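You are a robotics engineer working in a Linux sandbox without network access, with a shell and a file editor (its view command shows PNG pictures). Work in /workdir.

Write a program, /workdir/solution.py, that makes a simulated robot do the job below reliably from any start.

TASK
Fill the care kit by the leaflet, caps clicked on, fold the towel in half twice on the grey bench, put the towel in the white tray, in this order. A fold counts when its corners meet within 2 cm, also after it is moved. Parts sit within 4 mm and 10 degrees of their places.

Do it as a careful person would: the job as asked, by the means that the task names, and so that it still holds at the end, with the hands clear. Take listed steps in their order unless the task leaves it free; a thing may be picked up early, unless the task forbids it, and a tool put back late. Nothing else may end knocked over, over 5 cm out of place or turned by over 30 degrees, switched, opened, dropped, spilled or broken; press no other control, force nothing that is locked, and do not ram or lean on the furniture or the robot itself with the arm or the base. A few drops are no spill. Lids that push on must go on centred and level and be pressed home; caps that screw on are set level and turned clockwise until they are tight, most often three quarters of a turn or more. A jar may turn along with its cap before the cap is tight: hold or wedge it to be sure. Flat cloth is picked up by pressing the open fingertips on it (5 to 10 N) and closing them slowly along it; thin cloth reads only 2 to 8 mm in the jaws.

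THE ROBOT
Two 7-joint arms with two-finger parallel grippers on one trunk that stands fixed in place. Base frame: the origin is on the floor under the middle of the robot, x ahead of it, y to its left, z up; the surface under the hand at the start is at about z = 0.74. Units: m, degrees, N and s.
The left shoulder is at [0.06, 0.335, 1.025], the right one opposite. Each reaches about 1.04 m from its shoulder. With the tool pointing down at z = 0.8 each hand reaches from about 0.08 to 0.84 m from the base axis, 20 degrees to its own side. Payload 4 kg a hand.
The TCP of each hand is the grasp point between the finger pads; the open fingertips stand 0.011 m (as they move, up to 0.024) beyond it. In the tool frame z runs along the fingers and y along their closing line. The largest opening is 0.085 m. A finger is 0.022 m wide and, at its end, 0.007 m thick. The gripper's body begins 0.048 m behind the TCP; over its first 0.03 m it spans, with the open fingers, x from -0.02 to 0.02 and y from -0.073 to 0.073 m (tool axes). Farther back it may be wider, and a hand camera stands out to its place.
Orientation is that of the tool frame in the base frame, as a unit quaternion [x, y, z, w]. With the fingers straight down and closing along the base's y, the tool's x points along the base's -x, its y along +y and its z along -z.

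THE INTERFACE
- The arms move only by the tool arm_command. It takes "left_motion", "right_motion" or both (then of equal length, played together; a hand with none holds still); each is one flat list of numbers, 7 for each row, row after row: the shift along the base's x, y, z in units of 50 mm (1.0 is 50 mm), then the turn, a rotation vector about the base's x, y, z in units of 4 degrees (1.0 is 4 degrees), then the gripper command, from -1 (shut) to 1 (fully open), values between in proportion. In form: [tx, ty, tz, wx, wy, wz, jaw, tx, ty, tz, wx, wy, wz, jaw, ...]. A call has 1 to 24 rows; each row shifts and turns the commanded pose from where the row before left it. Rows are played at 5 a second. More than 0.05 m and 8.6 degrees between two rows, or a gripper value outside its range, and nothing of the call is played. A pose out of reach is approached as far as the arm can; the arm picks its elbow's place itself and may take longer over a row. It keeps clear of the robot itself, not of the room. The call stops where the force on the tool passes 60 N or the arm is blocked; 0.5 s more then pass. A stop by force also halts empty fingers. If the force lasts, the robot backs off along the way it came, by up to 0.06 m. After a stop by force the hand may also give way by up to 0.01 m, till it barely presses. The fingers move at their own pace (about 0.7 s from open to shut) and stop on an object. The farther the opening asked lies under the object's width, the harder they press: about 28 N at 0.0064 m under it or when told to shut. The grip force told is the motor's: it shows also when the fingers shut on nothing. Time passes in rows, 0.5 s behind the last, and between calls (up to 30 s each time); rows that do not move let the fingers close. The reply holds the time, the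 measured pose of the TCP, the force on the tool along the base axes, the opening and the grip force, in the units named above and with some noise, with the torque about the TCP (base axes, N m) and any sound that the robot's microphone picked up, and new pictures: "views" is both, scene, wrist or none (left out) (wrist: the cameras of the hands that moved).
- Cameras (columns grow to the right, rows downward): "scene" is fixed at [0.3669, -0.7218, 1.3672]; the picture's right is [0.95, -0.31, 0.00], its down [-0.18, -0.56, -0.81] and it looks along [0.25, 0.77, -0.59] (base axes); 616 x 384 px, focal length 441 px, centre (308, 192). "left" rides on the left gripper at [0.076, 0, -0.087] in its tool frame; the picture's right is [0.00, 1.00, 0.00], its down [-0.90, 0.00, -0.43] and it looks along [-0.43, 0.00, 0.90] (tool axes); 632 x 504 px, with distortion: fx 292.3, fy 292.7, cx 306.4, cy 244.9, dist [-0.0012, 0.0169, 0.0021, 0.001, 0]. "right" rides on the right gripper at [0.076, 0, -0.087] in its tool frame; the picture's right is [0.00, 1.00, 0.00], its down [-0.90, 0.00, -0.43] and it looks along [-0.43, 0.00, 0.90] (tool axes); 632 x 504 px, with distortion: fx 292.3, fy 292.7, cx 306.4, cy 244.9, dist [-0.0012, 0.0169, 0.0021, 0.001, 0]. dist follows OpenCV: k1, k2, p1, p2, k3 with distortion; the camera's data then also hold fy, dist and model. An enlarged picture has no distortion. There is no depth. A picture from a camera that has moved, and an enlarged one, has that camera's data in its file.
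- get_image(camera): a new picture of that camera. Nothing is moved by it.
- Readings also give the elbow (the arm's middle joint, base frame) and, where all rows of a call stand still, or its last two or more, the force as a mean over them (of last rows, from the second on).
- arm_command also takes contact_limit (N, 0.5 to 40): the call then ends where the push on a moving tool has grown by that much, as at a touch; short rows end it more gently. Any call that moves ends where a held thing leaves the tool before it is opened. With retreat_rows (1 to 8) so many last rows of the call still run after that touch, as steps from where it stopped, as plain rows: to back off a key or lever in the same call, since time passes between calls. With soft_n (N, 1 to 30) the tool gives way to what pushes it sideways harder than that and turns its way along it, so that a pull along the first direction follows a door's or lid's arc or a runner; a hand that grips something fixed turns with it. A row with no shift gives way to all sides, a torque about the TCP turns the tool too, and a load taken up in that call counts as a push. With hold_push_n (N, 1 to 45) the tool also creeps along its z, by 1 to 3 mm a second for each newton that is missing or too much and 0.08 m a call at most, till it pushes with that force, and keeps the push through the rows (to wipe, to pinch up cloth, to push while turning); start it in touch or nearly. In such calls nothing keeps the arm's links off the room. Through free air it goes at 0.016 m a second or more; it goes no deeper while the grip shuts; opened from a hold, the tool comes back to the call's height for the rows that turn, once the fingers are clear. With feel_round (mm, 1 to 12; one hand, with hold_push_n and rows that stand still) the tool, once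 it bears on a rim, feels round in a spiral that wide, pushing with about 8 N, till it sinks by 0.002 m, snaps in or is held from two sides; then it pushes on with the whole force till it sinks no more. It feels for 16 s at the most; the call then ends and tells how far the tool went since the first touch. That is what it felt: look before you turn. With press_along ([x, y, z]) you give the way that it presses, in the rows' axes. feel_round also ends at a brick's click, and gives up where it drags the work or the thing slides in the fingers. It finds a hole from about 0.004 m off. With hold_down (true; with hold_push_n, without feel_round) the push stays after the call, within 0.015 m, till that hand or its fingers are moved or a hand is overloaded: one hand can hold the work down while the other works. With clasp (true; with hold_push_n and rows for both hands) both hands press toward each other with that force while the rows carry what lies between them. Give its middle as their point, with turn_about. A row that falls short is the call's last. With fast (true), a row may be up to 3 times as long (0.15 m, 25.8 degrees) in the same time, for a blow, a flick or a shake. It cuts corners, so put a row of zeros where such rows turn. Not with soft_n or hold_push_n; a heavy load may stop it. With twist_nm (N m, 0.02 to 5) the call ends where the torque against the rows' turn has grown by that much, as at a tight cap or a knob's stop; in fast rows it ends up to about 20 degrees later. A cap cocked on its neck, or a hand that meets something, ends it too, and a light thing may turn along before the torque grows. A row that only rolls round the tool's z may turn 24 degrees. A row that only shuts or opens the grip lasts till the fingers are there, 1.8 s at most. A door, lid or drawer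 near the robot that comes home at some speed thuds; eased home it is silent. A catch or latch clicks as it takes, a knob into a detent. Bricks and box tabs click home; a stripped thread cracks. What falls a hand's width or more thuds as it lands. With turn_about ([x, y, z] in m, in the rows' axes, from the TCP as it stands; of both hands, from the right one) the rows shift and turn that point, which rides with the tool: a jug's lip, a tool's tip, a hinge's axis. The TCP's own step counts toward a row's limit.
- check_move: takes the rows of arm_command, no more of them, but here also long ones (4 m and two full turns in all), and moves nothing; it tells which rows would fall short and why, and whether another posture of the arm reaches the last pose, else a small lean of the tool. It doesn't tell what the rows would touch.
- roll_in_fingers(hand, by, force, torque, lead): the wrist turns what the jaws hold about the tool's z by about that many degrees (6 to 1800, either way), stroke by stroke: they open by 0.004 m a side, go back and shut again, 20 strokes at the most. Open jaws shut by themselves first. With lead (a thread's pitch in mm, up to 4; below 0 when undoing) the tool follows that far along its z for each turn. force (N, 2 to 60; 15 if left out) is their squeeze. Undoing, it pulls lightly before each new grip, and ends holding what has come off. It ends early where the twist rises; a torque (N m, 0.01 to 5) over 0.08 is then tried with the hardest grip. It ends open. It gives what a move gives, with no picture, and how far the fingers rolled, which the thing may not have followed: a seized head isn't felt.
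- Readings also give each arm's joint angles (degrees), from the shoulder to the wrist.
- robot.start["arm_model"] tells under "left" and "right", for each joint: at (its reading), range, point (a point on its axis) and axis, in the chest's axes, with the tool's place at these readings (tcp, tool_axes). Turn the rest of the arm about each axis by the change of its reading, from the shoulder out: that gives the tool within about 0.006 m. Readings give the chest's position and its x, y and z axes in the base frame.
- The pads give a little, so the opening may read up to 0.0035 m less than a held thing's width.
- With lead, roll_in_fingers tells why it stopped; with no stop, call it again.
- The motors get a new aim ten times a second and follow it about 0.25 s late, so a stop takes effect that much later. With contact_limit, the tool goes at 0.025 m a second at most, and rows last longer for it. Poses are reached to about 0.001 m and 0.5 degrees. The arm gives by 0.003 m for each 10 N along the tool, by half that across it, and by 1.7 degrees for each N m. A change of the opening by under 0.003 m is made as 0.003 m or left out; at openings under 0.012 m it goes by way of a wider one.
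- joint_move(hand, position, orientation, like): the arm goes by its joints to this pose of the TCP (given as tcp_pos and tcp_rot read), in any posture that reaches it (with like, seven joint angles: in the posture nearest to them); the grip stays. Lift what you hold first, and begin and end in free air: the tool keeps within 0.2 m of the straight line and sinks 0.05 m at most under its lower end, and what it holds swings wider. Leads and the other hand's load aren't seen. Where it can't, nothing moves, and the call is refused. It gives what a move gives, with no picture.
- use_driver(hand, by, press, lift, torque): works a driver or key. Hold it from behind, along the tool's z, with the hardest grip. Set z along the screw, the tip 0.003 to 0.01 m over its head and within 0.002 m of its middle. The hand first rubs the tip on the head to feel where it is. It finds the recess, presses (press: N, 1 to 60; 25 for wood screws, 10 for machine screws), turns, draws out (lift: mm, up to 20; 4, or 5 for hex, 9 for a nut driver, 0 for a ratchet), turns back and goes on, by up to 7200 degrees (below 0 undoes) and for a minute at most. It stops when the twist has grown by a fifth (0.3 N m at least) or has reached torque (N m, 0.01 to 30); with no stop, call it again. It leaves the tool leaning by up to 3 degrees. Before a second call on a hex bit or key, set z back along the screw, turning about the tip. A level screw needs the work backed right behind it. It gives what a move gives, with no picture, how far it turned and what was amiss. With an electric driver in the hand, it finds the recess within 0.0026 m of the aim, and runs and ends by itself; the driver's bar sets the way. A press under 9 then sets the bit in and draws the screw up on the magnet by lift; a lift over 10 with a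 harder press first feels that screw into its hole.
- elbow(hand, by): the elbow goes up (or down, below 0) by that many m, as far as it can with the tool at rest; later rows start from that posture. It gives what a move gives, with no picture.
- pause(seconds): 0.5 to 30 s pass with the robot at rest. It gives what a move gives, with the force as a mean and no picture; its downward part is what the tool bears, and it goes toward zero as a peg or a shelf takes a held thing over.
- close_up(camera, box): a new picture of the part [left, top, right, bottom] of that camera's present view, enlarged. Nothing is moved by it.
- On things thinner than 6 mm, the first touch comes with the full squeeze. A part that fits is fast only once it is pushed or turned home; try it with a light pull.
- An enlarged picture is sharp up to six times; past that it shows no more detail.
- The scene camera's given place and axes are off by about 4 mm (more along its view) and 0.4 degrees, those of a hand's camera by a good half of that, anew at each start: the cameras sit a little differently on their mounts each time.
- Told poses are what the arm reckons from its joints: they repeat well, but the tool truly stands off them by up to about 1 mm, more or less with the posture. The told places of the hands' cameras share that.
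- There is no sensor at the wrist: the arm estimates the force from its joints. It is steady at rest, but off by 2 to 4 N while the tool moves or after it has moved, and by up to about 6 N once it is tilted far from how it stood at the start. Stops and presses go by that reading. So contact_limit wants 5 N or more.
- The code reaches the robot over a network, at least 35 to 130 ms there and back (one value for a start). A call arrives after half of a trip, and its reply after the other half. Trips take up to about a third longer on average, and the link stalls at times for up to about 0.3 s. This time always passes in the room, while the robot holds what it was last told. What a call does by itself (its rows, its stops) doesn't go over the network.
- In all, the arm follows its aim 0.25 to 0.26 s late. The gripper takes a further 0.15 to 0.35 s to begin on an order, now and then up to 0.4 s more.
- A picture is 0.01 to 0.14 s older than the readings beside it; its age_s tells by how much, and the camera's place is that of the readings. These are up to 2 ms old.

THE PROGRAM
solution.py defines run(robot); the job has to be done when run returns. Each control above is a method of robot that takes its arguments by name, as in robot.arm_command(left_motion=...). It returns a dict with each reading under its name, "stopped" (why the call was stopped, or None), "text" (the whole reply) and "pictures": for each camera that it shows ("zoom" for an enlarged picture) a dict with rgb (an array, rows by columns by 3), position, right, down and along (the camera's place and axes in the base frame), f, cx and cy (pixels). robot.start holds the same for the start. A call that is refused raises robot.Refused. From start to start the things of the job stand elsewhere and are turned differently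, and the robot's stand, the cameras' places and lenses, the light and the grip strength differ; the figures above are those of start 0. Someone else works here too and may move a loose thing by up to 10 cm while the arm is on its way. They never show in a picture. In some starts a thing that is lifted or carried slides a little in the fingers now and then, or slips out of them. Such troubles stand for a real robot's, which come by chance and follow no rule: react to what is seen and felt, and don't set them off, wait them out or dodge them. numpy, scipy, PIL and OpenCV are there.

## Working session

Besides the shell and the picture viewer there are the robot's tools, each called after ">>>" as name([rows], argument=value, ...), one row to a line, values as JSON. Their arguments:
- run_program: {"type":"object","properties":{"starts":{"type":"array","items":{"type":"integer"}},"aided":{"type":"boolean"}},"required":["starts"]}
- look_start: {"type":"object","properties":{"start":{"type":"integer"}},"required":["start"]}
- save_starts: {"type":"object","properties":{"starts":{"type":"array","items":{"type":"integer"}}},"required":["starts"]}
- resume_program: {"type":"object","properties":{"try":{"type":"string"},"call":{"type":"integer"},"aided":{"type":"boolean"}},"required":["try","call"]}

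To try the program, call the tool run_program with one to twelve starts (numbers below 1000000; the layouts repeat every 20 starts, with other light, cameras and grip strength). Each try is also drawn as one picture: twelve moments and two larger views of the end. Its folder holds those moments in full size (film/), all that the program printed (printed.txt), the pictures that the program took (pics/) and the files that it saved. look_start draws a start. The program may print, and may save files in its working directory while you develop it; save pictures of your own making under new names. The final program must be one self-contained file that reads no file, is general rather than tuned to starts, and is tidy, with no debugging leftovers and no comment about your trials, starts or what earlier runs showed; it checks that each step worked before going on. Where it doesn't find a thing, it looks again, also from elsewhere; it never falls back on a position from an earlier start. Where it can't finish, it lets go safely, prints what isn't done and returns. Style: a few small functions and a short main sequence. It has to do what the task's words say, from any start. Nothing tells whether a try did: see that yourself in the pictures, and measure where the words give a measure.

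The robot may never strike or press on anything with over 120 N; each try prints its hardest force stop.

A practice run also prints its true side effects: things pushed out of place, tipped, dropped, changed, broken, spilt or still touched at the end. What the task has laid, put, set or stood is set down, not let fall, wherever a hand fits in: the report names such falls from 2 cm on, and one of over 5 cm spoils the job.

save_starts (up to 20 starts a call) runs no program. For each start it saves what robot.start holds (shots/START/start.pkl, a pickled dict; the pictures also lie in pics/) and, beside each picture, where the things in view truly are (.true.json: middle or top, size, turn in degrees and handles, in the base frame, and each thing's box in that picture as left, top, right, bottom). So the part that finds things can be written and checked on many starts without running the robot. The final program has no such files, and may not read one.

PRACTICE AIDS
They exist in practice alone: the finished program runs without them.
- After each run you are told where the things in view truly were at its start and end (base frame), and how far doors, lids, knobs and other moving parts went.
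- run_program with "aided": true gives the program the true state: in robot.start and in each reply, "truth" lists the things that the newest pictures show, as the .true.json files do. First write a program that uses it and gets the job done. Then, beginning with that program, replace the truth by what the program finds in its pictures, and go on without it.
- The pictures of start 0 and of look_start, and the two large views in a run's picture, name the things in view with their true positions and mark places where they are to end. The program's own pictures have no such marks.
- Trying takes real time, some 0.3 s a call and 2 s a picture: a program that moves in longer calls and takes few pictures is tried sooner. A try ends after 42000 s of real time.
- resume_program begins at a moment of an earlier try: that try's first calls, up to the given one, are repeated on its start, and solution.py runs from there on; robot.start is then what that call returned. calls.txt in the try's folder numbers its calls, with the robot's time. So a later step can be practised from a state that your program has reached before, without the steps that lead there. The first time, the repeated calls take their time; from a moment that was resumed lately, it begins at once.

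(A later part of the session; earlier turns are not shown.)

```bash
cd /workdir && cat src/b_kit.py
```

```text
# ---------------------------------------------------------------- the kit

FLOOR_Z = BENCH_Z + 0.004
RIM_Z = BENCH_Z + 0.022
TRAY_HALF = np.array([0.100, 0.155])
FOAM_EDGE = 0.0422
INSIDE = TRAY_HALF - 0.0025
HOLE_Z = FLOOR_Z + 0.002
POCKET = np.array([0.0, (FOAM_EDGE - INSIDE[1]) / 2])
CLEAR_Z = FLOOR_Z + 0.108
HOVER_Z = CLEAR_Z + 0.025
JAW_PLAY = 0.014
HUES = {"red": 2, "orange": 28, "yellow": 50, "green": 124, "blue": -141, "purple": -87}


class Part:
    """A round part. Its shape is a list of rings (height, radius, colour up to the next ring), in mm.
    It goes into the foam hole at hole, in the tray's frame, or onto the part named by onto."""

    def __init__(self, name, shape, grip, hole=None, onto=None, seat=0.0):
        self.name, self.onto = name, onto
        self.rings = np.array([ring[:2] for ring in shape]) / 1000
        self.colours = [ring[2] for ring in shape]
        self.mark = next(colour for colour in self.colours if colour in HUES)
        self.height = self.rings[-1, 0]
        self.grip, self.seat = grip / 1000, seat / 1000
        self.width = 2 * self.radius(self.grip)
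        self.hole = None if hole is None else np.array(hole) / 1000

    def radius(self, above):
        """The largest radius from a height upward."""
        z, r = self.rings.T
        return max(np.interp(above, z, r), r[z >= above].max(initial=0.0)) if above < self.height else 0.0


def cap_shape(radius, height, colour):
    return [(0, radius, colour), (height - 1.3, radius, colour), (height, radius - 1.3, colour)]


PARTS = [
    Part("mist bottle", [(0, 15, "white"), (20, 15, "blue"), (46, 15, "white"), (50, 15, "white"), (55, 9.3, "white"),
                         (63, 9, "white"), (64, 6, "white"), (74, 5.6, "white")], 27, hole=(-64, 124.2)),
    Part("blower", [(0, 17.5, "black"), (20, 17.5, "black"), (30, 20.7, "black"), (40, 21, "black"), (50, 18.5, "black"),
                    (58, 12.5, "black"), (63, 6, "red"), (92, 2, "red")], 30, hole=(0, 123.7)),
    Part("dropper", [(0, 11.5, "white"), (20, 11.5, "green"), (38, 11.5, "white"), (40, 11.5, "white"), (44, 6.5, "white"),
                     (50, 6.3, "white"), (53, 3.2, "white"), (60, 1.7, "white")], 22, hole=(64, 123.8)),
    Part("swab tube", [(0, 13, "yellow"), (24, 13, "yellow"), (52, 13, "white"), (62, 13, "white")], 32, hole=(64, 70.3)),
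    Part("brush", [(0, 10, "purple"), (34, 10, "purple"), (36, 7.7, "white"), (42.5, 7.5, "white"), (43, 5.7, "black"),
                   (51, 6.4, "black"), (58, 4.2, "black")], 21, hole=(0, 68.3)),
    Part("grease pot", [(0, 16, "white"), (16, 16, "orange"), (25, 16, "white"), (27, 16, "white"), (28, 13.5, "white"),
                        (34, 13.3, "white")], 19, hole=(-64, 70.4)),
    Part("purple cap", cap_shape(10, 26, "purple"), 8, onto="brush", seat=36),
    Part("orange lid", cap_shape(16.5, 11, "orange"), 2.5, onto="grease pot", seat=28),
    Part("green cap", cap_shape(9, 20, "green"), 5, onto="dropper", seat=44),
    Part("blue cap", cap_shape(12, 24, "blue"), 7, onto="mist bottle", seat=54),
]
PART = {part.name: part for part in PARTS}


def foam_template(yaw, cell):
    """The foam with its holes and a margin round it, as a plan."""
    middle = (FOAM_EDGE + INSIDE[1]) / 2
    xy = to_frame(np.array([0.0, 0.0, yaw]), Plan((0, 0), 0.13, cell, 0.0).points)
    beyond = (np.abs(xy) - [INSIDE[0], INSIDE[1] - middle]).max(axis=-1)
    image = np.where(beyond < 0, 1.0, -1.0) * (beyond < 0.018)
    for part in PARTS:
        if part.hole is not None:
            image[np.linalg.norm(xy - part.hole + [0.0, middle], axis=-1) < part.rings[0, 1]] = 0.0
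    return image.astype(np.float32), middle


def tray_edges(tray, camera):
    """The steps from dark to light at the rim and the foam."""
    xs, ys = np.linspace(-0.085, 0.085, 30), np.linspace(-0.14, 0.14, 50)
    foam_z = FLOOR_Z if to_frame(tray, camera)[1] < FOAM_EDGE else RIM_Z
    return ([(side * INSIDE[0], y, RIM_Z, side, 0) for side in (-1, 1) for y in ys]
            + [(x, side * INSIDE[1], RIM_Z, 0, side) for side in (-1, 1) for x in xs]
            + [(x, FOAM_EDGE, foam_z, 0, -1) for x in xs])


def find_tray(picture):
    """The tray's (x, y, yaw) from its foam and rim, or None."""
    plan = Plan((0.55, -0.2), 0.7, 0.004, RIM_Z)
    rgb = balanced(picture, blur=1.5)
    foam = (np.abs(np.log(rgb[..., 2] / rgb[..., 0]) - 0.17) < 0.13) & (np.abs(rgb[..., 1] - 0.48) < 0.27)
    foam = plan.draw(picture, foam.astype(np.float32) - 0.4) * in_view(picture, project(picture, plan.points))
    guesses = []
    for yaw in range(0, 180, 4):
        template, middle = foam_template(yaw, plan.cell)
        fit = cv2.matchTemplate(foam, template / np.abs(template).sum(), cv2.TM_CCORR)
        index = np.array(np.unravel_index(fit.argmax(), fit.shape)) + len(template) // 2
        guesses += [(fit.max(), (*plan.place(index) - middle * heading(y + 90), y)) for y in (yaw, yaw + 180)]
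    fits = [fit_edges(tray_edges, [picture], np.array(tray), np.zeros(6), 0.012) for _, tray in sorted(guesses)[-4:]]
    tray, _, share = max(fits, key=lambda fit: fit[2])
    return tray if share > 0.6 else None


def colour_maps(picture):
    """For each colour's name, how much each pixel looks like it, from 0 to 1."""
    rgb = np.log(balanced(picture, blur=0.6))
    warm, lime = rgb[..., 0] - rgb[..., 1:].mean(axis=-1), 0.866 * (rgb[..., 1] - rgb[..., 2])
    hue = np.degrees(np.arctan2(lime, warm))
    vivid = np.clip((np.hypot(warm, lime) - 0.15) / 0.1, 0, 1)
    dark = np.clip((-0.75 - rgb.max(axis=-1)) / 0.3, 0, 1)
    maps = {name: vivid * np.exp(-(wrap(hue - own) / 18) ** 4) for name, own in HUES.items()}
    return dict(maps, black=dark, white=(1 - vivid) * (1 - dark))


def likeness(part, picture, feet):
    """For each foot place, how well the part's colours fit there (up to 1), and whether it is in view."""
    if "maps" not in picture:
        picture["maps"] = colour_maps(picture)
    maps = picture["maps"]
    sight = picture["position"] - feet - part.height / 2 * UP
    sight /= np.linalg.norm(sight, axis=1, keepdims=True)
    facing = np.arctan2(sight[:, 1], sight[:, 0])[:, None]

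    def seen(colour, z, r, angles):
        turn = facing + np.radians(angles)
        points = feet[:, None] + np.stack([r * np.cos(turn), r * np.sin(turn), np.full(turn.shape, z)], axis=-1)
        return sample(maps[colour], project(picture, points)).mean(axis=1)

    sums = {colour: np.zeros((2, len(feet))) for colour in part.colours}
    rings = np.vstack([part.rings, [part.height, 0.0]])
    for colour, low, high in zip(part.colours, rings, rings[1:]):
        area = np.maximum((high - low)[0] * np.linalg.norm(sight[:, :2], axis=1) - (high - low)[1] * sight[:, 2], 0.0)
        for share in (0.25, 0.75):
            sums[colour] += [area * seen(colour, *(low + share * (high - low)), [-50, -20, 20, 50]), area]
    score = np.prod([(0.1 + 0.9 * total / (area + 1e-5)) ** (0.5 if colour == "white" else 1)
                     for colour, (total, area) in sums.items()], axis=0)
    z = part.rings[part.colours.index(part.mark), 0]
    around = seen(part.mark, z, part.radius(z) + 0.005, [-90, -45, 0, 45, 90]) * 0.7
    around += seen(part.mark, part.height, part.radius(z) + 0.005, [-135, 135, 180]) * 0.3
    return score * (1 - around), in_view(picture, project(picture, feet + part.height / 2 * UP))


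def edge_field(image, soft):
    """Edges as vectors of doubled direction, so that their polarity does not count."""
    image = cv2.GaussianBlur(image.astype(np.float32), (0, 0), 1.5)
    gy, gx = np.gradient(image, axis=(0, 1))
    field = np.stack([(gx * gx - gy * gy).sum(axis=-1), (2 * gx * gy).sum(axis=-1)], axis=-1)
    size = np.sqrt(np.linalg.norm(field, axis=-1, keepdims=True))
    return field / (size * (size + soft) + 1e-9)


def fit_part(part, picture, foot, axes=((1, 0, 0), (0, 1, 0)), reach=0.006):
    """The foot's place, shifted along two axes till the part's outline lies on the picture's edges,
    and how strong those edges are (up to 1)."""
    turn = np.radians(np.arange(0, 360, 7.5))
    hidden = RIM_Z - HOLE_Z if foot[2] == HOLE_Z else 0.0
    rings = np.array([at_height(r * np.stack([np.cos(turn), np.sin(turn)], axis=1), max(z, hidden)) for z, r in part.rings])
    middle = part.height * 0.6 * UP
    pixel = np.linalg.norm(foot + middle - picture["position"]) / picture["f"] / 3
    for margin in (int(reach / pixel), 5):
        circles = project(picture, foot + rings)
        corner = np.floor(circles.min(axis=(0, 1))) - 4
        size = np.minimum(3 * (np.ceil(circles.max(axis=(0, 1))) + 4 - corner), 900).astype(int)
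        drawing = np.zeros((size[1], size[0], 8), np.float32)
        for k, colour in enumerate(part.colours):
            hull = cv2.convexHull(np.round(((circles[k:k + 2].reshape(-1, 2) - corner) * 3 - 0.5) * 16).astype(np.int32))
            drawing[cv2.fillConvexPoly(np.zeros(size[::-1], np.uint8), hull, 1, shift=4) > 0] = np.eye(8)[part.colours.index(colour)]
        template = edge_field(drawing, 1.0)
        grid = (np.moveaxis(np.indices(size + 2 * margin), 0, -1).transpose(1, 0, 2) - margin + 0.5) / 3 + corner
        fit = cv2.matchTemplate(edge_field(sample(np.sqrt(picture["rgb"].astype(np.float32)), grid), 0.25), template, cv2.TM_CCORR)
        peak = np.array(np.unravel_index(fit.argmax(), fit.shape))
        near = np.linalg.norm(np.moveaxis(np.indices(fit.shape), 0, -1) - peak, axis=-1) < 4
        shift = (np.array(ndimage.center_of_mass(near * np.maximum(fit - 0.85 * fit.max(), 1e-9)))[::-1] - margin) / 3
        slopes = (project(picture, foot + middle + 0.001 * np.array(axes)) - project(picture, foot + middle)) / 0.001
        foot = foot + np.linalg.solve(slopes.T, shift) @ np.array(axes)
    return foot, fit.max() / np.linalg.norm(template, axis=-1).sum()


def find_part(part, pictures, tray, others):
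    """Where the part stands in or round the tray, clear of the other parts' feet, or None."""
    feet = Plan(tray[:2], 0.29, 0.003, BENCH_Z).points.reshape(-1, 3)
    within = to_frame(tray, feet)
    feet[:, 2] = np.select([(np.abs(within) > TRAY_HALF).any(axis=1), within[:, 1] < FOAM_EDGE], [BENCH_Z, FLOOR_Z], RIM_Z)
    if part.hole is not None:
        feet[np.linalg.norm(within - part.hole, axis=1) < 0.004, 2] = HOLE_Z
    for foot in others:
        feet = feet[np.linalg.norm(feet[:, :2] - foot[:2], axis=1) > part.width / 2 + 0.008]
    scores, seen = np.transpose([np.hstack([likeness(part, picture, some) for some in np.array_split(feet, 3)])
                                 for picture in pictures], (1, 0, 2))
    score = np.sort(scores * seen, axis=0)[-2:].mean(axis=0)
    found = []
    for _ in range(3):
        k = score.argmax()
        fits = [fit_part(part, picture, feet[k]) for picture, visible in zip(pictures, seen[:, k]) if visible]
        if fits:
            foot, edges = max(fits, key=lambda fit: fit[1])
            found.append((score[k] * edges ** 2, foot))
        score[np.linalg.norm(feet - feet[k], axis=1) < 0.015] = 0.0
    worth, foot = max(found, key=lambda f: f[0], default=(0.0, None))
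    print("  found", part.name, [round(float(f[0]), 3) for f in found])
    return foot if worth > 0.03 else None


def see_part(part, picture, foot, **options):
    """The foot's exact place if the part stands about there, else None."""
    foot, edges = fit_part(part, picture, foot, **options)
    like, visible = likeness(part, picture, foot[None])
    print("  see", part.name, round(float(edges), 2), round(float(like[0]), 2))
    return foot if edges > 0.25 and like[0] > 0.15 else None


def grip_pose(part, foot, yaw, tilt):
    """The pose that grips a standing part, with the hand tilted toward its camera by tilt degrees."""
    p = pose(foot, yaw, tilt * heading(yaw), part.width + JAW_PLAY)
    low_corner = 0.011 * abs(np.sin(np.radians(tilt)))
    return changed(p, (part.grip + low_corner) * UP - finger_length(part.width) * rotation(p).apply(UP))


def hand_gaps(xy, grip, opening, posts):
    """For each box of a hand turned as in grip: how far above the fingertips it begins, and its level
    distance to each post (x, y, top, radius) when the fingertips stand at xy."""
    half, axes = opening / 2, np.array([-heading(grip[3]), heading(grip[3] + 90)])
    slope = np.sin(np.radians(-grip[4:6] @ axes[0]))
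    d = (posts[:, :2] - xy[..., None, :2]) @ axes.T
    for rise, out, *size in ((0.0, 0.0, 0.011, half + 0.008), (0.022, 0.0, 0.014, half + 0.018), (0.036, 0.0, 0.02, half + 0.031),
                             (0.06, 0.0, 0.02, 0.068), (0.078, 0.0, 0.05, 0.068), (0.078, 0.06, 0.05, 0.068)):
        beyond = np.abs(d - [out + (rise + 0.01) * slope, 0.0]) - size
        yield rise - out * slope - (size[0] - 0.011) * abs(slope), np.linalg.norm(np.maximum(beyond, 0.0), axis=-1) - posts[:, 3]


def low_route(part, hand, grip, source, target, posts):
    """Places for a held part's foot that lead from over source, where the hand's pose is grip,
    to over target as low as the posts allow."""
    plan = Plan((source + target) / 2, np.linalg.norm(source - target) / 2 + 0.03, 0.005, source[2])
    reach = np.linalg.norm(plan.points[..., None, :2] - posts[:, :2], axis=-1) - posts[:, 3] - part.radius(0.0)
    needed = np.max([np.where(gap < 0.009, posts[:, 2] - rise - part.grip, RIM_Z).max(axis=-1, initial=RIM_Z)
                     for rise, gap in [(-part.grip, reach), *hand_gaps(plan.points, grip, part.width, posts)]], axis=0) + 0.01
    length = stretch(hand, grip, at_height(plan.points, needed) - source)
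    awkward = (length < ARM_FOLDED) | (length > ARM_REACH)
    corners = plan.points[::2, ::2].reshape(-1, 3)[:, :2]
    heights, costs = [], 0.0
    for end in (source, target):
        cells = tuple(np.moveaxis(np.round(plan.index(np.linspace(end[:2], corners, 50))).astype(int), -1, 0))
        heights.append(needed[cells].max(axis=0))
        costs += (np.linalg.norm(corners - end[:2], axis=1) + 0.02) * (heights[-1] - FLOOR_Z) + awkward[cells].sum(axis=0)
    k = np.argmin(costs)
    return [at_height(xy, z[k]) for xy, z in zip((source, corners[k], corners[k], target), np.repeat(heights, 2, axis=0))]


class Kit:
    """Fills the kit with the right hand."""

    def __init__(self, arms):
        self.arms, self.hand = arms, "right"
        self.tray = None
        self.loose = {}
        self.placed = {}
        self.grip, self.offset = None, np.zeros(3)
        self.skews = itertools.cycle([0, 20, -20])

    def go(self, *poses, **options):
        return self.arms.go(self.hand, *[within_reach(self.hand, p) for p in poses], **options)

    def look(self, *poses, **options):
        """Move, and return the hand's picture from there."""
        self.go(*poses, rest=1, views="wrist", **options)
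        return self.arms.seen(self.hand)

    def rise(self, z):
        here = self.arms.pose[self.hand]
        if here[2] < z - 0.01:
            self.go(changed(here, z=min(here[2] + 0.04, z)), changed(here, z=z), step=0.03)

    def views_round(self, tray, distance):
        """Pictures of a place from three sides, then of both ends of the tray from low down."""
        hand, opening = self.hand, self.arms.pose[self.hand][6]
        yaws = easy_yaw(hand, tray) + np.array([-95, 0, 95]) + next(self.skews)
        if self.arms.pose[hand][3] > yaws[1]:
            yaws = yaws[::-1]
        poses = [view_pose(hand, at_height(from_frame(tray, [0.0, y]), RIM_Z), distance, yaw, lean, 16, opening)
                 for yaw, y, lean in zip(yaws, (0.0, -0.04, 0.0), (-10, -4, -10))]
        poses += [pose(at_height(from_frame(tray, [0.0, y]), HOVER_Z + distance - 0.3), yaw, opening=opening)
                  for yaw, y in ((yaws[2], -0.1), (yaws[2], 0.1), (yaws[1], 0.1))]
        self.rise(CLEAR_Z + 0.1)
        for p in poses:
            self.look(p, step=0.05)
            yield self.arms.reply["pictures"][hand]

    def survey_tray(self):
        """Find the tray, and measure it and the camera's mounting in pictures from all round it."""
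        pictures = list(self.arms.reply.get("pictures", {}).values())[::-1]
        searches = [np.array([x, y, 0.0]) for x, y in ((0.5, -0.3), (0.45, 0.0), (0.45, -0.55))]
        for _ in range(6):
            found = next((tray for tray in map(find_tray, pictures) if tray is not None), None)
            guess = self.tray if found is None else found
            if guess is None and not searches:
                break
            pictures = list(self.views_round(searches.pop(0), 0.42) if guess is None else self.views_round(guess, 0.32))
            self.tray = None
            if guess is not None:
                tray, mount, share = fit_edges(tray_edges, pictures, guess, self.arms.mount[self.hand], 0.012)
                print("survey", tray.round(4).tolist(), (mount * 1000).round(1), round(share, 2))
                if share > 0.7:
                    self.tray, self.arms.mount[self.hand] = tray, mount
                    return [remounted(picture, mount) for picture in pictures]
        raise Failed("the tray was not found")

    def survey(self):
        """Find the tray and every part that is not yet in its place."""
        pictures = self.survey_tray()
        self.loose = {}
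        for part in sorted(PARTS, key=lambda p: (p.name != "orange lid", p.onto is not None)):
            if part.name not in self.placed:
                foot = find_part(part, pictures, self.tray, self.feet().values())
                if foot is not None:
                    self.loose[part.name] = foot

    def feet(self):
        return dict(self.loose, **{name: at_height(from_frame(self.tray, p), p[2]) for name, p in self.placed.items()})

    def place_of(self, part):
        if part.onto:
            return self.feet()[part.onto] + part.seat * UP
        return at_height(from_frame(self.tray, part.hole), HOLE_Z)

    def follow_tray(self, picture):
        """Measure the tray anew. False if it is no longer where it was."""
        tray, _, share = fit_edges(tray_edges, [picture], self.tray, np.zeros(6), 0.005)
        print("  tray", ((tray - self.tray) * [1000, 1000, 1]).round(1), round(share, 2))
        if share > 0.5:
            self.tray = tray
        return share > 0.5

    def locate_tray(self):
        """Where the tray stands now. The hand comes back to where it waits."""
        waiting = self.arms.pose[self.hand]
        view = view_pose(self.hand, at_height(self.tray, RIM_Z), 0.36, easy_yaw(self.hand, self.tray), -4, 16)
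        if not self.follow_tray(self.look(view, step=0.05)):
            self.survey_tray()
            self.rise(waiting[2])
        self.go(waiting, step=0.05)
        return self.tray

    def posts(self, *without):
        """The parts as upright posts: x, y, top and radius."""
        return np.array([(*foot[:2], foot[2] + z, PART[name].radius(z - 0.005))
                         for name, foot in self.feet().items() if name not in without
                         for z in np.arange(PART[name].height, 0.0, -0.005)]).reshape(-1, 4)

    def choose_grip(self, part, source, target):
        """The yaw and tilt that reach both places and keep the hand clearest of the walls and the other parts."""
        wall = [(x, y) for x in np.linspace(-1, 1, 41) for y in (-1, 1, FOAM_EDGE / INSIDE[1])]
        wall += [(x, y) for x in (-1, 1) for y in np.linspace(-1, 1, 61)]
        posts = np.vstack([self.posts(part.name, part.onto), [(*xy, RIM_Z - 0.003, 0.0) for xy in from_frame(self.tray, wall * INSIDE)]])
        way = np.linspace(0.0, target - source, 6)
        way = np.vstack([way, way + 0.08 * UP])
        choices = []
        for yaw in easy_yaw(self.hand, source) + np.arange(-120, 121, 4.0):
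            for tilt in sorted(range(-21, 22, 3), key=abs):
                grip = grip_pose(part, source, yaw, tilt)
                length = stretch(self.hand, grip, way)
                strain = max(ARM_FOLDED + 0.006 - length.min(), length.max() + 0.004 - ARM_REACH, 0.0)
                if strain == 0.0:
                    break
            gap = min(gap[posts[:, 2] > foot[2] + part.grip + rise - 0.003].min(initial=0.012)
                      for foot in (source, target) for rise, gap in hand_gaps(foot, grip, grip[6], posts))
            choices.append((gap - 10 * strain - 3e-4 * abs(tilt) - 1e-5 * abs(yaw - self.arms.pose[self.hand][3]), yaw, tilt))
        print("  grip", np.round(max(choices), 4).tolist())
        return max(choices)[1:]

    def holds(self, part):
        return abs(self.arms.width(self.hand) - part.width) < 0.004

    def holding(self, foot):
        """The pose that has the held part's foot at a place."""
        return np.r_[foot - rotation(self.grip).apply(self.offset), self.grip[3:]]

    def pick(self, part):
        """Look at the part from above and again between the fingers, then grip it. Returns its place."""
        foot = self.loose[part.name]
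        turn = self.choose_grip(part, foot, self.place_of(part))
        self.rise(HOVER_Z)
        foot = see_part(part, self.look(changed(grip_pose(part, foot, *turn), z=HOVER_Z), step=0.05), foot)
        if foot is None:
            return None
        grip = grip_pose(part, foot, *turn)
        self.go(changed(grip, 0.05 * UP), step=0.03)
        picture = self.look(grip, step=0.01, contact_limit=10)
        foot = None if self.arms.reply["stopped"] else see_part(part, picture, foot, reach=0.004)
        if foot is None:
            return None
        self.grip = changed(grip, opening=part.width - 0.007)
        self.go(self.grip)
        self.offset = rotation(grip).inv().apply(foot - self.arms.position(self.hand)) * [1, 0, 1]
        return foot if self.holds(part) else None

    def carry(self, part, source, target):
        """Take the held part from over one place to over another. Returns the picture from there."""
        route = low_route(part, self.hand, self.holding(source), source, target, self.posts(part.name))
        print("  route", [round(float(p[2] - FLOOR_Z), 3) for p in route[1:3]])
        return self.look(*map(self.holding, route), step=0.02)

    def aim(self, part, picture):
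        """Where the held part's foot has to go, by the picture from just over its place; None if
        the part is askew in the fingers or the place is not there."""
        turn = rotation(self.arms.pose[self.hand])
        held = self.arms.position(self.hand) + turn.apply(self.offset)
        seen = see_part(part, picture, held, axes=(turn.apply([0, 1, 0]), UP), reach=0.01)
        if seen is None or not self.follow_tray(picture):
            return None
        target = self.place_of(part)
        if part.onto:
            base = see_part(PART[part.onto], picture, self.feet()[part.onto], reach=0.003)
            target = target if base is None else base + part.seat * UP
        print("  aim", (turn.inv().apply([seen - held, target - self.place_of(part)]) * 1000).round(1).tolist())
        self.note(part, target - seen)
        return target - (seen - held) * [1, 1, seen[2] < held[2] - 0.003]

    def note(self, part, shift):
        pass

    def lower(self, goal, force, step=0.004):
        """Go down to a touch. Returns how far above the goal that was."""
        self.go(changed(goal, -0.006 * UP), step=step, contact_limit=force)
        return self.arms.position(self.hand)[2] - goal[2]

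    def snapped(self):
        return "snap" in self.arms.reply["text"]

    def put(self, part, target):
        """Lower the held part into its hole or onto its neck. Returns whether it went home."""
        goal = self.holding(target)
        self.go(changed(goal, z=self.arms.pose[self.hand][2]))
        above = self.lower(goal, 7)
        print("  above", round(above, 4))
        if above > 0.006:
            self.go(self.arms.pose[self.hand], rest=2, hold_push_n=8, feel_round=4, press_along=[0.0, 0.0, -1.0])
            self.arms.sync(self.hand)
            print("  felt")
        if part.onto and not self.snapped():
            self.lower(changed(self.arms.pose[self.hand], z=goal[2] - 0.008), 15, 0.002)
        return self.snapped() or not part.onto

    def release(self, part):
        """Let go and go up. Returns the picture from there."""
        self.go(changed(self.arms.pose[self.hand], opening=part.width + JAW_PLAY))
        here = self.arms.pose[self.hand]
        return self.look(changed(here, 0.04 * UP), changed(here, z=HOVER_Z), step=0.03)

    def press(self, part):
        """Press a cap home with the shut fingertips. Returns whether it clicked."""
        top = within_reach(self.hand, pose(self.place_of(part) + (part.height + finger_length(0.0)) * UP, self.grip[3], opening=0.0))
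        top[:2] -= finger_length(0.0) * rotation(top).apply(UP)[:2]
        self.go(changed(top, z=HOVER_Z), rest=1)
        self.go(changed(top, 0.015 * UP), step=0.02)
        for force in (30, 40):
            self.lower(changed(top, -0.025 * UP), force, 0.003)
            if self.snapped():
                break
        clicked = self.snapped()
        self.rise(HOVER_Z)
        return clicked

    def fit(self, part):
        """One try at bringing a part to its place, checked by eye."""
        source = self.pick(part)
        if source is None:
            self.release(part)
            return False
        picture = self.carry(part, source, self.place_of(part))
        target = self.aim(part, picture) if self.holds(part) else None
        if target is None:
            if self.holds(part):
                self.carry(part, self.place_of(part), source)
                self.lower(self.holding(source), 7)
            self.release(part)
            return False
        del self.loose[part.name]
        home = self.put(part, target)
        picture = self.release(part)
        self.follow_tray(picture)
        foot = see_part(part, picture, self.place_of(part))
        if foot is None or np.linalg.norm(foot - self.place_of(part)) > 0.004 or not (home or self.press(part)):
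            return False
        self.placed[part.name] = np.r_[to_frame(self.tray, foot), foot[2]]
        return True

    def fill(self):
        self.survey()
        for part in PARTS:
            for _ in range(4):
                print(part.name)
                if part.name in self.loose and self.fit(part):
                    break
                self.survey()
            else:
                raise Failed(f"the {part.name} is not in its place")
```

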